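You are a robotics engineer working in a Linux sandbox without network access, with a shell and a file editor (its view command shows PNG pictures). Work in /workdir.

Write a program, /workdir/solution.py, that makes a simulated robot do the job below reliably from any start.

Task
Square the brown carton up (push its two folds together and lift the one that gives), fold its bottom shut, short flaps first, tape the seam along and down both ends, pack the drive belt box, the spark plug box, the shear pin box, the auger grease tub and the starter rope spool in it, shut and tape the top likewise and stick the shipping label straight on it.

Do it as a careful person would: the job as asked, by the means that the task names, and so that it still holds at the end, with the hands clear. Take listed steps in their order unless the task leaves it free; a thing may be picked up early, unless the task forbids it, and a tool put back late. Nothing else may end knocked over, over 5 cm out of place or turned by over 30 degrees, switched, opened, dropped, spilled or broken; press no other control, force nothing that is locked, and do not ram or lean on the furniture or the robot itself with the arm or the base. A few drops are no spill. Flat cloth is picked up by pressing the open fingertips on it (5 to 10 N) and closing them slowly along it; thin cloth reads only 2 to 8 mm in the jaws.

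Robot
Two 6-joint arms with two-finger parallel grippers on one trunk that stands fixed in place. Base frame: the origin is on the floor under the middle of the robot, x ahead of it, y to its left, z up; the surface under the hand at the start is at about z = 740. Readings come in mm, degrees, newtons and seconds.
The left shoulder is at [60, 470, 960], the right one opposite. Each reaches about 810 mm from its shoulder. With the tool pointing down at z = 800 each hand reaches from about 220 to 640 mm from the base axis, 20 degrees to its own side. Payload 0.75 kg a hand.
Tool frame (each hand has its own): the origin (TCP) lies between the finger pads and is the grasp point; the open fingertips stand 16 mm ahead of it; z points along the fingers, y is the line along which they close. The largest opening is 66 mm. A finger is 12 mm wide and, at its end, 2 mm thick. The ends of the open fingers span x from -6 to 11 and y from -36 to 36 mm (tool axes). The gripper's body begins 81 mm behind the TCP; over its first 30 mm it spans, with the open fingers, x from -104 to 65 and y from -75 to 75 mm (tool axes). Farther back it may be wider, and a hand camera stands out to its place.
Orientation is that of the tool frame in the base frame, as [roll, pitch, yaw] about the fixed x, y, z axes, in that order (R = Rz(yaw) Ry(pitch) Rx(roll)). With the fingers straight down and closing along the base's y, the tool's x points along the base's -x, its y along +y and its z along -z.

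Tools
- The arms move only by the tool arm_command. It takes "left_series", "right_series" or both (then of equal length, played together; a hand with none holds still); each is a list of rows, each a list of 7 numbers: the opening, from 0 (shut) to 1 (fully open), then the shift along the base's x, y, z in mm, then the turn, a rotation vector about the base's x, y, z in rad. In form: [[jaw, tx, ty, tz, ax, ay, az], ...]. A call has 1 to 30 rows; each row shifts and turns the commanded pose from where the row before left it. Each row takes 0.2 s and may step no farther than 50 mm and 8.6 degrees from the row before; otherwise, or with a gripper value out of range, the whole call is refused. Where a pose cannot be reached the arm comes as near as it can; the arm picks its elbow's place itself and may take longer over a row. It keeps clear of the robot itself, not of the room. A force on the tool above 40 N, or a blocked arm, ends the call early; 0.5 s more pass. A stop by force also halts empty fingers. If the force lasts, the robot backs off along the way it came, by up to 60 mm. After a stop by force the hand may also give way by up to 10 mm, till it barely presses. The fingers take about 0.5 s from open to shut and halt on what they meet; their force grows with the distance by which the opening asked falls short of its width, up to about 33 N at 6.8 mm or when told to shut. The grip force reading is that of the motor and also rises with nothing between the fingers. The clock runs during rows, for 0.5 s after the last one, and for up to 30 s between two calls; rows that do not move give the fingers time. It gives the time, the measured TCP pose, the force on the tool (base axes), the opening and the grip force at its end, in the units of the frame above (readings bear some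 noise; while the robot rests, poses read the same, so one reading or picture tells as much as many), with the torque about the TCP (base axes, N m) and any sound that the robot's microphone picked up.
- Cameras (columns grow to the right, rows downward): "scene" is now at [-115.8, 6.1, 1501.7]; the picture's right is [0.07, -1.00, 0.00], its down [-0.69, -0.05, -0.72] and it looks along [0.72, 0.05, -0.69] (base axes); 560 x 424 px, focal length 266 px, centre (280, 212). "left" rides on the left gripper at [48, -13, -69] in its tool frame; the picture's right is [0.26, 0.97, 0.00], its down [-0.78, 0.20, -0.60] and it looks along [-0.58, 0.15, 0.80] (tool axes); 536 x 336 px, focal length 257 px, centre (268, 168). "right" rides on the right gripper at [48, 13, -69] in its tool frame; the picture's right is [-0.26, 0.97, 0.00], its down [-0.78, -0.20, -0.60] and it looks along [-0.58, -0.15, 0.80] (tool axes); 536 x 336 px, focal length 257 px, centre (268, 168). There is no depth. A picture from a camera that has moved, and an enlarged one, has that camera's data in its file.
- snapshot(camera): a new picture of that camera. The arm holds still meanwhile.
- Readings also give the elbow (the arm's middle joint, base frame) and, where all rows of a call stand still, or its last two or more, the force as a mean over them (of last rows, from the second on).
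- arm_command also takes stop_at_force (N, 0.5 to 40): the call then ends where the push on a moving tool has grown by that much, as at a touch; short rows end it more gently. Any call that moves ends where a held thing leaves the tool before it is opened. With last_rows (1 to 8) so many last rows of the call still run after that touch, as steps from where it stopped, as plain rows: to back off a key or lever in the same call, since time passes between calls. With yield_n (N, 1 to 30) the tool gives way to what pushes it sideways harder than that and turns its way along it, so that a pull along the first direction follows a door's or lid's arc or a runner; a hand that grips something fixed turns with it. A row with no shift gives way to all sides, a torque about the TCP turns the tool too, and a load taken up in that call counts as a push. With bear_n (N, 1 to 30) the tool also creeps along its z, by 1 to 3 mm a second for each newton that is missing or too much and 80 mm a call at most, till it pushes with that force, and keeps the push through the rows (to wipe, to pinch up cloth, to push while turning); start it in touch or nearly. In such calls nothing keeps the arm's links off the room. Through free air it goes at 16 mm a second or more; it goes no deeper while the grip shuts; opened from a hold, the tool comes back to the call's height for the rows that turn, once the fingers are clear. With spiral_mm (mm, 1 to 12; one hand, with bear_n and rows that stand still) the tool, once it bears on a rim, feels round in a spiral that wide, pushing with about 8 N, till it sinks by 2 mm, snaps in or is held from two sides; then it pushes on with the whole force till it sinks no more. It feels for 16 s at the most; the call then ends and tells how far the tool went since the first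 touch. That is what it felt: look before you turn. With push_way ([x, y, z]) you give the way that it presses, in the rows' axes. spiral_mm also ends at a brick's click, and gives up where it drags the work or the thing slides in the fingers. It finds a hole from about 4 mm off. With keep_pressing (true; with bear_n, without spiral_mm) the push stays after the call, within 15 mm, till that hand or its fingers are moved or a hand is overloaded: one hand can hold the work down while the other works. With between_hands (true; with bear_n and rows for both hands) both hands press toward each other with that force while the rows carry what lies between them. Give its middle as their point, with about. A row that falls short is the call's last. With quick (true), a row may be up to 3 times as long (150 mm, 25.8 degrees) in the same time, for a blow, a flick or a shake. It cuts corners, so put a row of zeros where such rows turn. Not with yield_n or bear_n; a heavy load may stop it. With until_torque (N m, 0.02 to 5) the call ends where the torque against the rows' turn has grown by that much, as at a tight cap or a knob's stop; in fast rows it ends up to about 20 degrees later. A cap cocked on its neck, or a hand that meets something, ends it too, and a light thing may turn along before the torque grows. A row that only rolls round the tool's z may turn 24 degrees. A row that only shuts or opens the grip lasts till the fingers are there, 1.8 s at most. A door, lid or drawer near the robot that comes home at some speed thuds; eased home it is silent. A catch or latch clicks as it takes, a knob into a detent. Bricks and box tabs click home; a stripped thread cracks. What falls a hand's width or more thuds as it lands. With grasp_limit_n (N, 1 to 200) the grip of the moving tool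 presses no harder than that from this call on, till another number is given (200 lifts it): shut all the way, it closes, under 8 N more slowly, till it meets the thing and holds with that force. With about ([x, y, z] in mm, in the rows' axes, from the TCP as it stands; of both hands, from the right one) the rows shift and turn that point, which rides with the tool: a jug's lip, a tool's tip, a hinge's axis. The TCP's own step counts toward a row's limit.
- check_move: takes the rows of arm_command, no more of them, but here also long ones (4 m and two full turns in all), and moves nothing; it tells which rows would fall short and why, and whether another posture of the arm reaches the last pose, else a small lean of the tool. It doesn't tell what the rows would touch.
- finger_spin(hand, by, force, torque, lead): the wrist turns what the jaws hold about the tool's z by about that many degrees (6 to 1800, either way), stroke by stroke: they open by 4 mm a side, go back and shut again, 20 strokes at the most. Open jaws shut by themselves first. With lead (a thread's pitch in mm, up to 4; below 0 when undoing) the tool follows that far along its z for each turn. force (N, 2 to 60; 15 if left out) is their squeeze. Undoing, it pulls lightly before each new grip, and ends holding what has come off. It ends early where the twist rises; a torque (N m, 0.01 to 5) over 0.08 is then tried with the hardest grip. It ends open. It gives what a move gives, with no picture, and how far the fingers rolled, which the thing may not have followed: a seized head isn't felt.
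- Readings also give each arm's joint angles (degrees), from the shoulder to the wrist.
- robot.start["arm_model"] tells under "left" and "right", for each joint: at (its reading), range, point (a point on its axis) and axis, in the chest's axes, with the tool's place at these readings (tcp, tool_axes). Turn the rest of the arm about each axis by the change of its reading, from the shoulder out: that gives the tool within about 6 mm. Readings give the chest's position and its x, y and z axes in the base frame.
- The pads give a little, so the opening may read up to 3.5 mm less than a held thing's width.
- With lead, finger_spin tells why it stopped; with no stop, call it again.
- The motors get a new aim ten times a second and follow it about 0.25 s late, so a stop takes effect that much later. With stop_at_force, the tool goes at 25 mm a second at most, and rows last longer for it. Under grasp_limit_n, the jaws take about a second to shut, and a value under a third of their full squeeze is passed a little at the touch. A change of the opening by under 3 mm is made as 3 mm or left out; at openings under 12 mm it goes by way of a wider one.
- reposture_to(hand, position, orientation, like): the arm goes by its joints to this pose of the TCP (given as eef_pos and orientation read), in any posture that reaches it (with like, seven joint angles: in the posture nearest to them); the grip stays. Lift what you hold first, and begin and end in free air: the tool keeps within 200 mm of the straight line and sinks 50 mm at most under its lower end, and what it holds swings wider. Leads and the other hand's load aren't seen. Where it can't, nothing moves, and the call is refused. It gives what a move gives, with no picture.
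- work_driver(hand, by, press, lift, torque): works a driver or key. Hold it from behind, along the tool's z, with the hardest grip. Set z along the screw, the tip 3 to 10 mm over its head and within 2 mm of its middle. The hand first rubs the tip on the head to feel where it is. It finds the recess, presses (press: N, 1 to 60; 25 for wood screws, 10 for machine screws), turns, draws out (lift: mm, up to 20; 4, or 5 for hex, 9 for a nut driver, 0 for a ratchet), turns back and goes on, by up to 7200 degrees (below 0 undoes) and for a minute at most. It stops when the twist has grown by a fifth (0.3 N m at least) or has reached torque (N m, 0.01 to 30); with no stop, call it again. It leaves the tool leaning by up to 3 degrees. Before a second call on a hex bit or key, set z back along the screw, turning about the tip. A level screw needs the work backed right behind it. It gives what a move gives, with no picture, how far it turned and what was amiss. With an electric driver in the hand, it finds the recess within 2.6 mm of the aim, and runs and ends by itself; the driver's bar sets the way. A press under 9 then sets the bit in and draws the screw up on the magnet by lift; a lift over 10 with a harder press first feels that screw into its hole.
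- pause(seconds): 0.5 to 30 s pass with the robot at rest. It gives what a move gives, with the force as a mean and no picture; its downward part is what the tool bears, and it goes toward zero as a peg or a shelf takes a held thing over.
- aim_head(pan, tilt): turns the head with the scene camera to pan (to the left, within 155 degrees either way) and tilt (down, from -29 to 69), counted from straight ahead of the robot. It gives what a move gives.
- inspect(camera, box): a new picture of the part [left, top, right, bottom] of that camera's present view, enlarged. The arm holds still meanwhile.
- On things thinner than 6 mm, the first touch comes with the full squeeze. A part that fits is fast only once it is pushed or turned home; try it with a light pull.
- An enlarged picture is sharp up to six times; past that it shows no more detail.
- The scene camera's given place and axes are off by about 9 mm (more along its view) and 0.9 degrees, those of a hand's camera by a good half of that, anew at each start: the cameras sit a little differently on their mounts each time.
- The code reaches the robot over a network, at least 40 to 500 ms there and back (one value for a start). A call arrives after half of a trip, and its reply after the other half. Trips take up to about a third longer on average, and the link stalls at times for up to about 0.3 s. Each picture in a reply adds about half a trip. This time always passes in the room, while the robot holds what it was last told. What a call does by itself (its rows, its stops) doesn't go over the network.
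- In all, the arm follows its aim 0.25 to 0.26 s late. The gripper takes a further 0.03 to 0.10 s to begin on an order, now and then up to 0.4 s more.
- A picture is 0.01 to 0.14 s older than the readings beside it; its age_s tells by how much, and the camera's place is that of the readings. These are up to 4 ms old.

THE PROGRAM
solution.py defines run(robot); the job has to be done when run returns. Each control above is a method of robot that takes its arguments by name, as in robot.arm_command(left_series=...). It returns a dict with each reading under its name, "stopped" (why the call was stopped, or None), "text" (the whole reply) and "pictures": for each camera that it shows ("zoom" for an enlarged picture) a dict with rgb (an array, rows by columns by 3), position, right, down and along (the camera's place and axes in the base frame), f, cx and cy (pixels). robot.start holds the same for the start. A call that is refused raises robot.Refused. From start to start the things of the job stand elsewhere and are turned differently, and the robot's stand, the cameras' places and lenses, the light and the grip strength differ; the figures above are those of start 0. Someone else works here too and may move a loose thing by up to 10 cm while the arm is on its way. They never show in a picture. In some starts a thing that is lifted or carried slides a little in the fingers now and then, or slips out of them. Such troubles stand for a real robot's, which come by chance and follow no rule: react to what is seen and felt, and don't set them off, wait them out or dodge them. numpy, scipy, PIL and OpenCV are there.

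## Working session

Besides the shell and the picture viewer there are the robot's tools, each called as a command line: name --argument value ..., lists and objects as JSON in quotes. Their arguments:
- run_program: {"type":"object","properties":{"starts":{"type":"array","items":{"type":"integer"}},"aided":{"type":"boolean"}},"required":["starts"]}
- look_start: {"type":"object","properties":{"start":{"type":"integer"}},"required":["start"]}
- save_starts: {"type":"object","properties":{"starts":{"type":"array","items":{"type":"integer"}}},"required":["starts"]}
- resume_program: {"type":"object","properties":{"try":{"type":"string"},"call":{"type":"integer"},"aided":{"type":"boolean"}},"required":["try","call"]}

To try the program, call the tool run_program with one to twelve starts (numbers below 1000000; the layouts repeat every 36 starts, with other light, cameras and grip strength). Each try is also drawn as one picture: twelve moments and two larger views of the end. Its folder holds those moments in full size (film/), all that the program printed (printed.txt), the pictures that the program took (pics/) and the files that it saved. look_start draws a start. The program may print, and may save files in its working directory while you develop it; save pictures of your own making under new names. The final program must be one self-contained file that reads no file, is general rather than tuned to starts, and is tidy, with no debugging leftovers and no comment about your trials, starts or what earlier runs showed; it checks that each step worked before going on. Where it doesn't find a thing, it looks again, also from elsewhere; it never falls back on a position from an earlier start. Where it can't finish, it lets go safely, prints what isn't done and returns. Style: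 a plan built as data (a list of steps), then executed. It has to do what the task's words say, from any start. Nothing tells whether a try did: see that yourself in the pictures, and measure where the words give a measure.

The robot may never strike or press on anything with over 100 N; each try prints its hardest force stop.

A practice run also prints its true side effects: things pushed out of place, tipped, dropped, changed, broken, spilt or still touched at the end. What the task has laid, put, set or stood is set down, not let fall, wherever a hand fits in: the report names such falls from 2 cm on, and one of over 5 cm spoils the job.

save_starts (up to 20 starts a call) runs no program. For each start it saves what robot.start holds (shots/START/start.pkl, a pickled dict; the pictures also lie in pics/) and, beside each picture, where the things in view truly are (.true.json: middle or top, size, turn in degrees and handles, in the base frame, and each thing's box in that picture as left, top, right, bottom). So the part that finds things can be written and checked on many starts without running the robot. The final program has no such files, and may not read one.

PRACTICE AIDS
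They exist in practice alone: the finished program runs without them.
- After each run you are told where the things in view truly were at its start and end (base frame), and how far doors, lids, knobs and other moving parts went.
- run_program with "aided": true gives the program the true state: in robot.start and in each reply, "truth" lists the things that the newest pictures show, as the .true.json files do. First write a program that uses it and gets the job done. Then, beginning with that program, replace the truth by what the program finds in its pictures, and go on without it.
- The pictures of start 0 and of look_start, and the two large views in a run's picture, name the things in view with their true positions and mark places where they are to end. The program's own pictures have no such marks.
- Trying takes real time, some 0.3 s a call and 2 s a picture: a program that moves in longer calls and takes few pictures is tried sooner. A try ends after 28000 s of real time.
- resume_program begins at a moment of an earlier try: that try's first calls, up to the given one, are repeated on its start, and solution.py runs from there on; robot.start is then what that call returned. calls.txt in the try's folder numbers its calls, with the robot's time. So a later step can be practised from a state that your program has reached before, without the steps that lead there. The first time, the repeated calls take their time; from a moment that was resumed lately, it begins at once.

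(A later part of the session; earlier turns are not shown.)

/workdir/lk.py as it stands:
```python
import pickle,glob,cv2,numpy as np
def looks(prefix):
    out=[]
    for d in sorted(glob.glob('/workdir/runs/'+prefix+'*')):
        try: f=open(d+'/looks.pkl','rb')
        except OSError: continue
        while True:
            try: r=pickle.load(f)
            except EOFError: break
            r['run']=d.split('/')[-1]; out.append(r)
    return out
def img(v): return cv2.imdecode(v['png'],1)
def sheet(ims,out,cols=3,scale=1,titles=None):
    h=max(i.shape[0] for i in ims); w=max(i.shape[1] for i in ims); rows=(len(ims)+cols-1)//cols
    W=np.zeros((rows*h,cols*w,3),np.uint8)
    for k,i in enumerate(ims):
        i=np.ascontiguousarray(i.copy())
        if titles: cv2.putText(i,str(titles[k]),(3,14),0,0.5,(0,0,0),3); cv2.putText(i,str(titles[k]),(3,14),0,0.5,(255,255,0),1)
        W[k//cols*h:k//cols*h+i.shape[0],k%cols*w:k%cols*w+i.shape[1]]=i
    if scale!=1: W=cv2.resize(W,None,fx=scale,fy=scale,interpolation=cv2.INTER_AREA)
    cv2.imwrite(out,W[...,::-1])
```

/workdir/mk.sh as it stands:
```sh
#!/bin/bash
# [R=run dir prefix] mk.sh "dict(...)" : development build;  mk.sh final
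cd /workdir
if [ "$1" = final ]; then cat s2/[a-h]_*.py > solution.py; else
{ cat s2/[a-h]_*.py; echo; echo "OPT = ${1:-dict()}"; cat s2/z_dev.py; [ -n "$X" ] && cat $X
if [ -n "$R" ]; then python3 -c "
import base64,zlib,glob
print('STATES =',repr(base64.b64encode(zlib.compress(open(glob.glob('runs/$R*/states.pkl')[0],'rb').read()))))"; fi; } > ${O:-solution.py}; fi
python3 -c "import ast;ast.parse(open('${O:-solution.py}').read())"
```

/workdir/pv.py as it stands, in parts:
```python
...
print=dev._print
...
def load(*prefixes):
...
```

View /tmp/a.png

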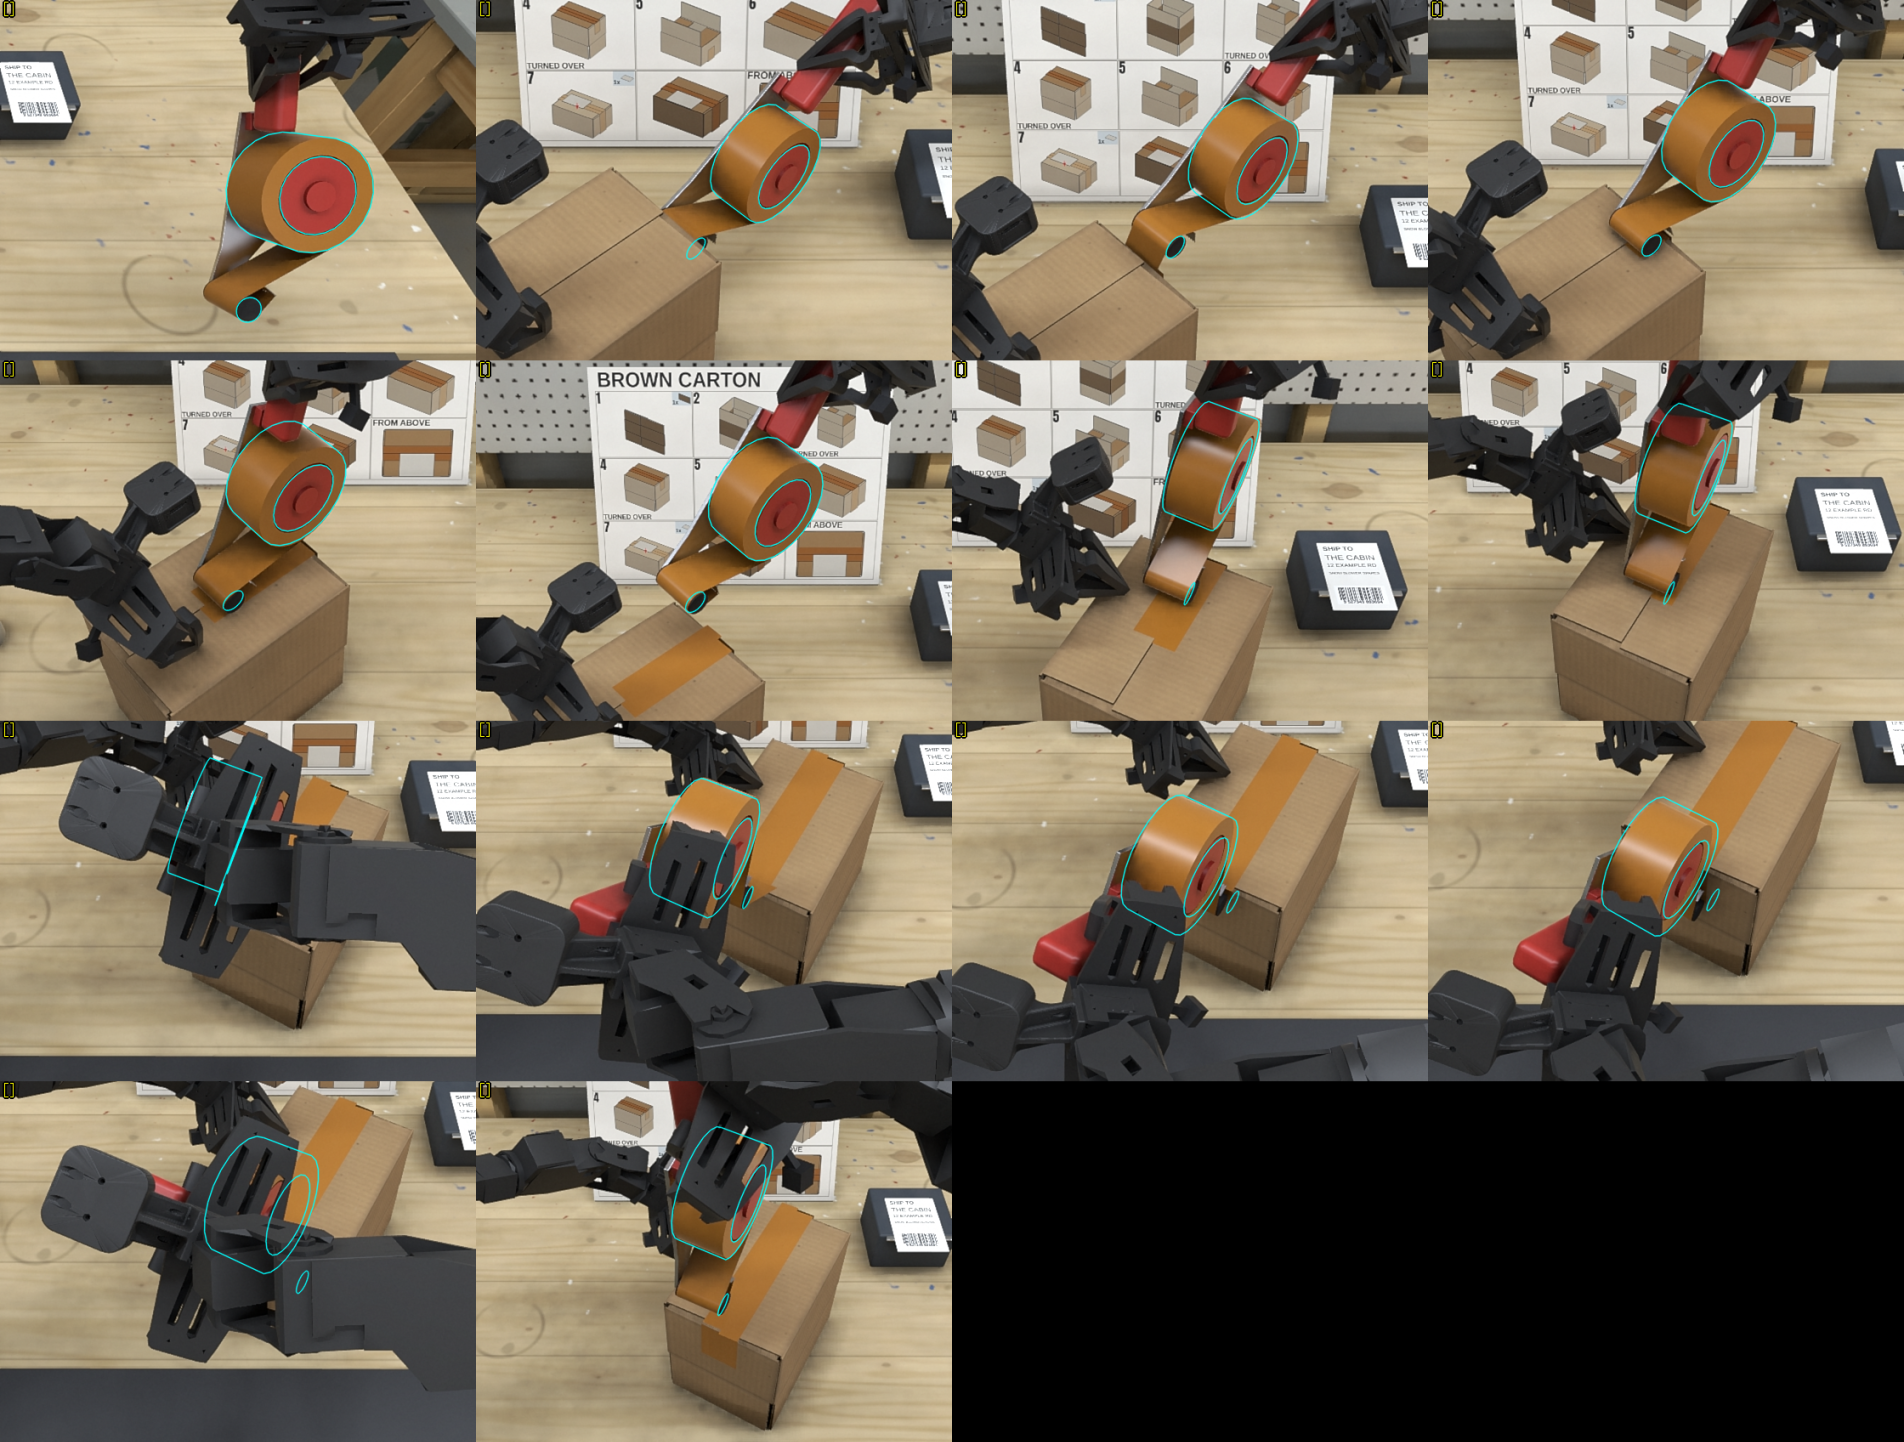

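```bash
cd /workdir && cat > /tmp/l.py <<'E'
from pv import *
L=load('082')
ims=[];T=[]
for run in ('082_start5','082_start22'):
  for r in L:
    if r['run']==run and (r['kind'] in('find_feeder','label_is_in_hand','find_label') or r['kind']=='has_moved' and (r['args'][0][1]=='Feeder' or 'lay the' in r['tag'])):
        for v in r['views']: ims.append(img(v)); T.append(r['kind']+' '+v['cam'])
sheet(ims,'/tmp/a.png',4,0.85,T)
import json
Y_=[]
for f in sorted(glob.glob('shots/*/pics/*scene*.true.json')):
    J=json.load(open(f)); J=J if isinstance(J,list) else J.get('things',J)
    J={t['name']:t for t in J}
    Y_.append([*(J['leaflet']['centre'][:2]+[J['leaflet']['yaw']] if 'leaflet' in J else [np.nan]*3),*(J['shipping label']['centre'][:2]+[J['shipping label']['yaw']] if 'shipping label' in J else [np.nan]*3),*(J['red tape gun']['centre'][:2]+[J['red tape gun']['yaw']] if 'red tape gun' in J else [np.nan]*3)])
Y_=np.array(Y_); print(len(Y_),np.isnan(Y_).sum(0)); print(np.nanmin(Y_,0),np.nanmax(Y_,0))
E
python3 /tmp/l.py
```

```text
36 [33 33 33  0  0  0 33 33 33]
[ 710.  -38.  -97.  436. -446. -126.  365. -477.    1.] [ 758.  136.  -92.  703. -224.  -66.  436. -359.    9.]
```

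View /tmp/a.png

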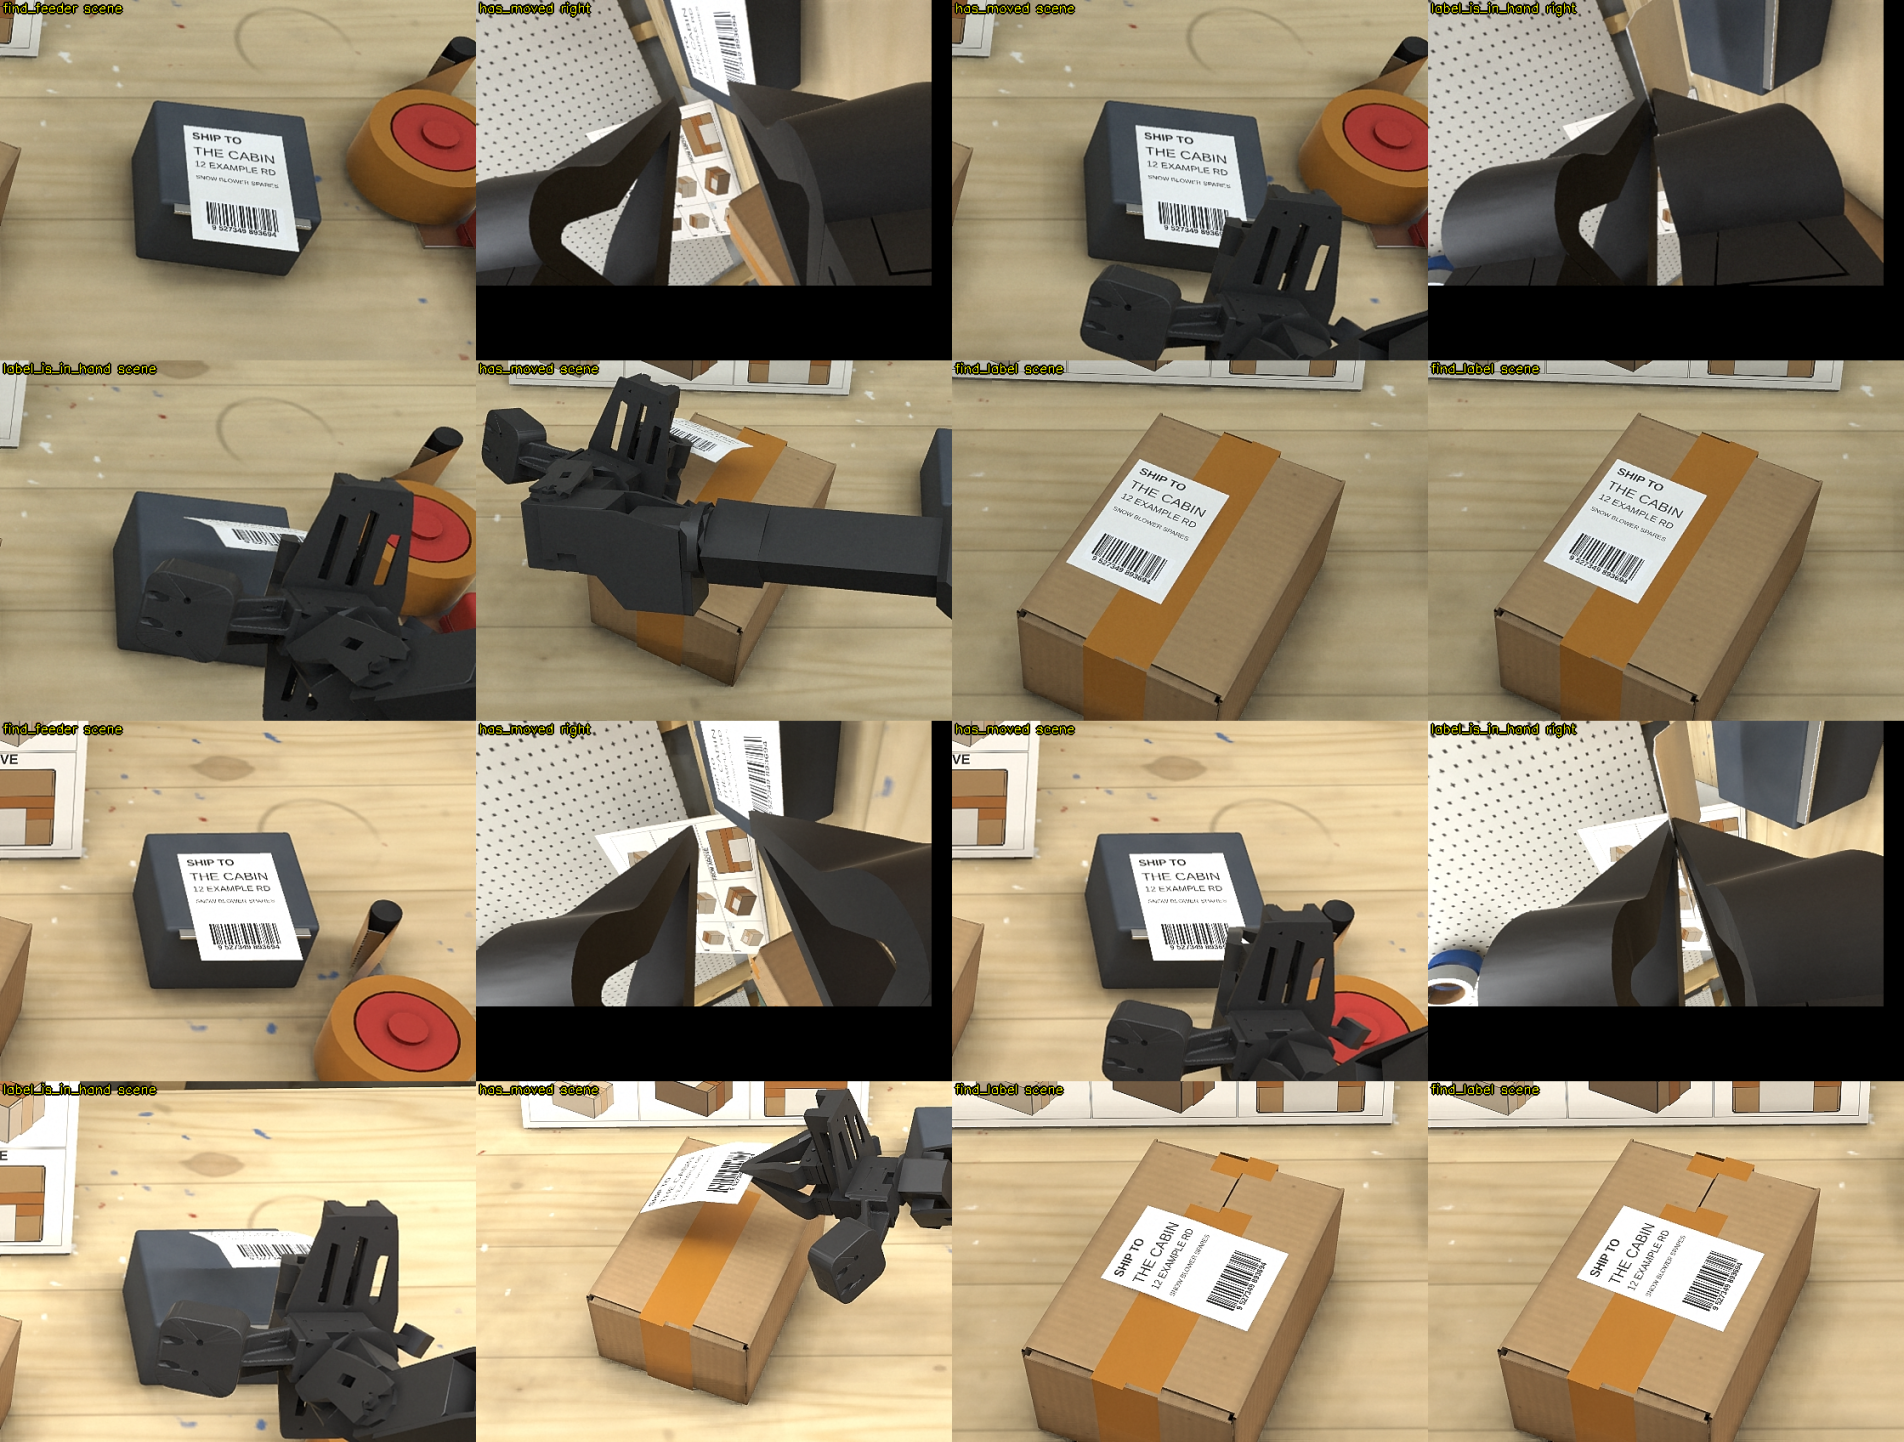

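```bash
cd /workdir && grep -h -B6 -A12 "refused" runs/082_start12/log.txt | cut -c1-330 | head -60; grep -c reposture runs/08[2]*/calls.txt runs/079*/calls.txt; grep -h refused runs/0[67]*/printed.txt runs/08*/printed.txt | cut -c1-400 | sort | uniq -c
```

```text
  #364 |l 540 453 824 e 1 0 0 F -8 0 0 w55 
  #367 |l 539 453 784 e -1 0 -1 F 2 0 2 w55 
  #368 |l 531 453 750 e 0 0 0 F 1 -1 1 w55 || 340 7 843 m134 t93 up1.00 fl [ nan  nan   0. -18.] far [nan nan nan 90.] 
  #369 |l 531 453 749 e 0 0 -1 F 5 -1 9 w25 
  #370 |l 531 452 805 e 1 -1 0 F 0 0 -4 w25 || 340 7 843 m134 t93 up1.00 fl [ nan  nan   0. -18.] far [nan nan nan nan] 
  #371 |l 748 198 1005 e 0 -2 -2 F 1 0 -3 w25 
PRINT Trouble as I pack the spark plug box: reposture_to was refused: it found no way there; nothing moved.
  #372 |l 702 208 1047 e 1 1 -3 F 7 -4 -2 w25 
  #373 |l 358 446 1028 e 1 2 4 F 5 -1 1 w25 || none 
   carton 340 7 843 m134 t93 up1.00 fl [ -1. -19.   0. -18.] far [nan nan nan nan]    expected 340 7 844 m134 t93 up1
   tilted {'name': 'spark plug box', 'centre': [356.0, 445.0, 1030.0], 'size': [86.0, 26.0, 24.0], 'yaw': 175.0, 'tilt': 20, 'foot_top_z': [1004.0, 1056.0]}
  #376 |l 361 443 1105 e -2 -1 2 F -5 1 -3 w56 thud
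  #377 |l 363 445 1103 e 0 1 0 F -4 1 -1 w56 
   MOVED Good
PRINT Trouble as I pack the spark plug box: it has been moved.
Traceback (most recent call last):
  File "solution.py", line 1646, in carry_out
    step.do(job, *step.arguments)
    ~~~~~~~^^^^^^^^^^^^^^^^^^^^^^
runs/082_start12/calls.txt:4
runs/082_start22/calls.txt:4
runs/082_start30/calls.txt:4
runs/082_start5/calls.txt:4
runs/079_start12/calls.txt:0
runs/079_start18/calls.txt:0
runs/079_start22/calls.txt:0
runs/079_start3/calls.txt:0
      2 Trouble as I pack the spark plug box: reposture_to was refused: it found no way there; nothing moved.
```

```bash
cd /workdir && python3 - <<'E'
import pickle,glob,numpy as np
np.set_printoptions(precision=0,suppress=True,linewidth=200)
for d in sorted(glob.glob('runs/082*')):
    H=pickle.load(open(d+'/hist.pkl','rb'))
    for a,b in zip(H,H[1:]):
        if b[1]=='reposture_to':
            for h in ('left','right'):
                p,q=np.array(a[3][h+'_joint angles']),np.array(b[3][h+'_joint angles'])
                if abs(p-q).max()>5: print(d[5:],b[2][:30],h,np.delete(p,2),np.delete(q,2),np.array(a[3][h+'_eef_pos']),np.array(b[3][h+'_eef_pos']),round(b[3]['clock']-a[3]['clock'],1))
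    print(H[-1][1],np.array(H[-1][3]['left_joint angles']))
E
```

```text
082_start12 turn the carton over left [ 32.  -2. 124.  -4.  22.   3.] [ 49.   6. 134.  -6. -18.   4.] [420. 254. 942.] [350. 127. 913.] 1.6
082_start12 turn the carton over right [  8.   6.  96. -52.  17.  21.] [ 10.  16.  90. -78. -15.  34.] [ 623. -434. 1115.] [ 660. -317. 1102.] 1.4
082_start12 turn the carton over right [ 21.   8. 111. -73. -16. -88.] [ 16.   2. 111. -48.  18. -60.] [ 544. -229. 1026.] [ 560. -377. 1028.] 1.4
082_start12 turn the carton over left [  6.   1. 118. -70. -18. -84.] [  6.  -2. 116. -50.  14. -54.] [ 553.  359. 1036.] [ 547.  457. 1033.] 1.4Traceback (most recent call last):
  File "<stdin>", line 10, in <module>
KeyError: 'left_joint angles'
```

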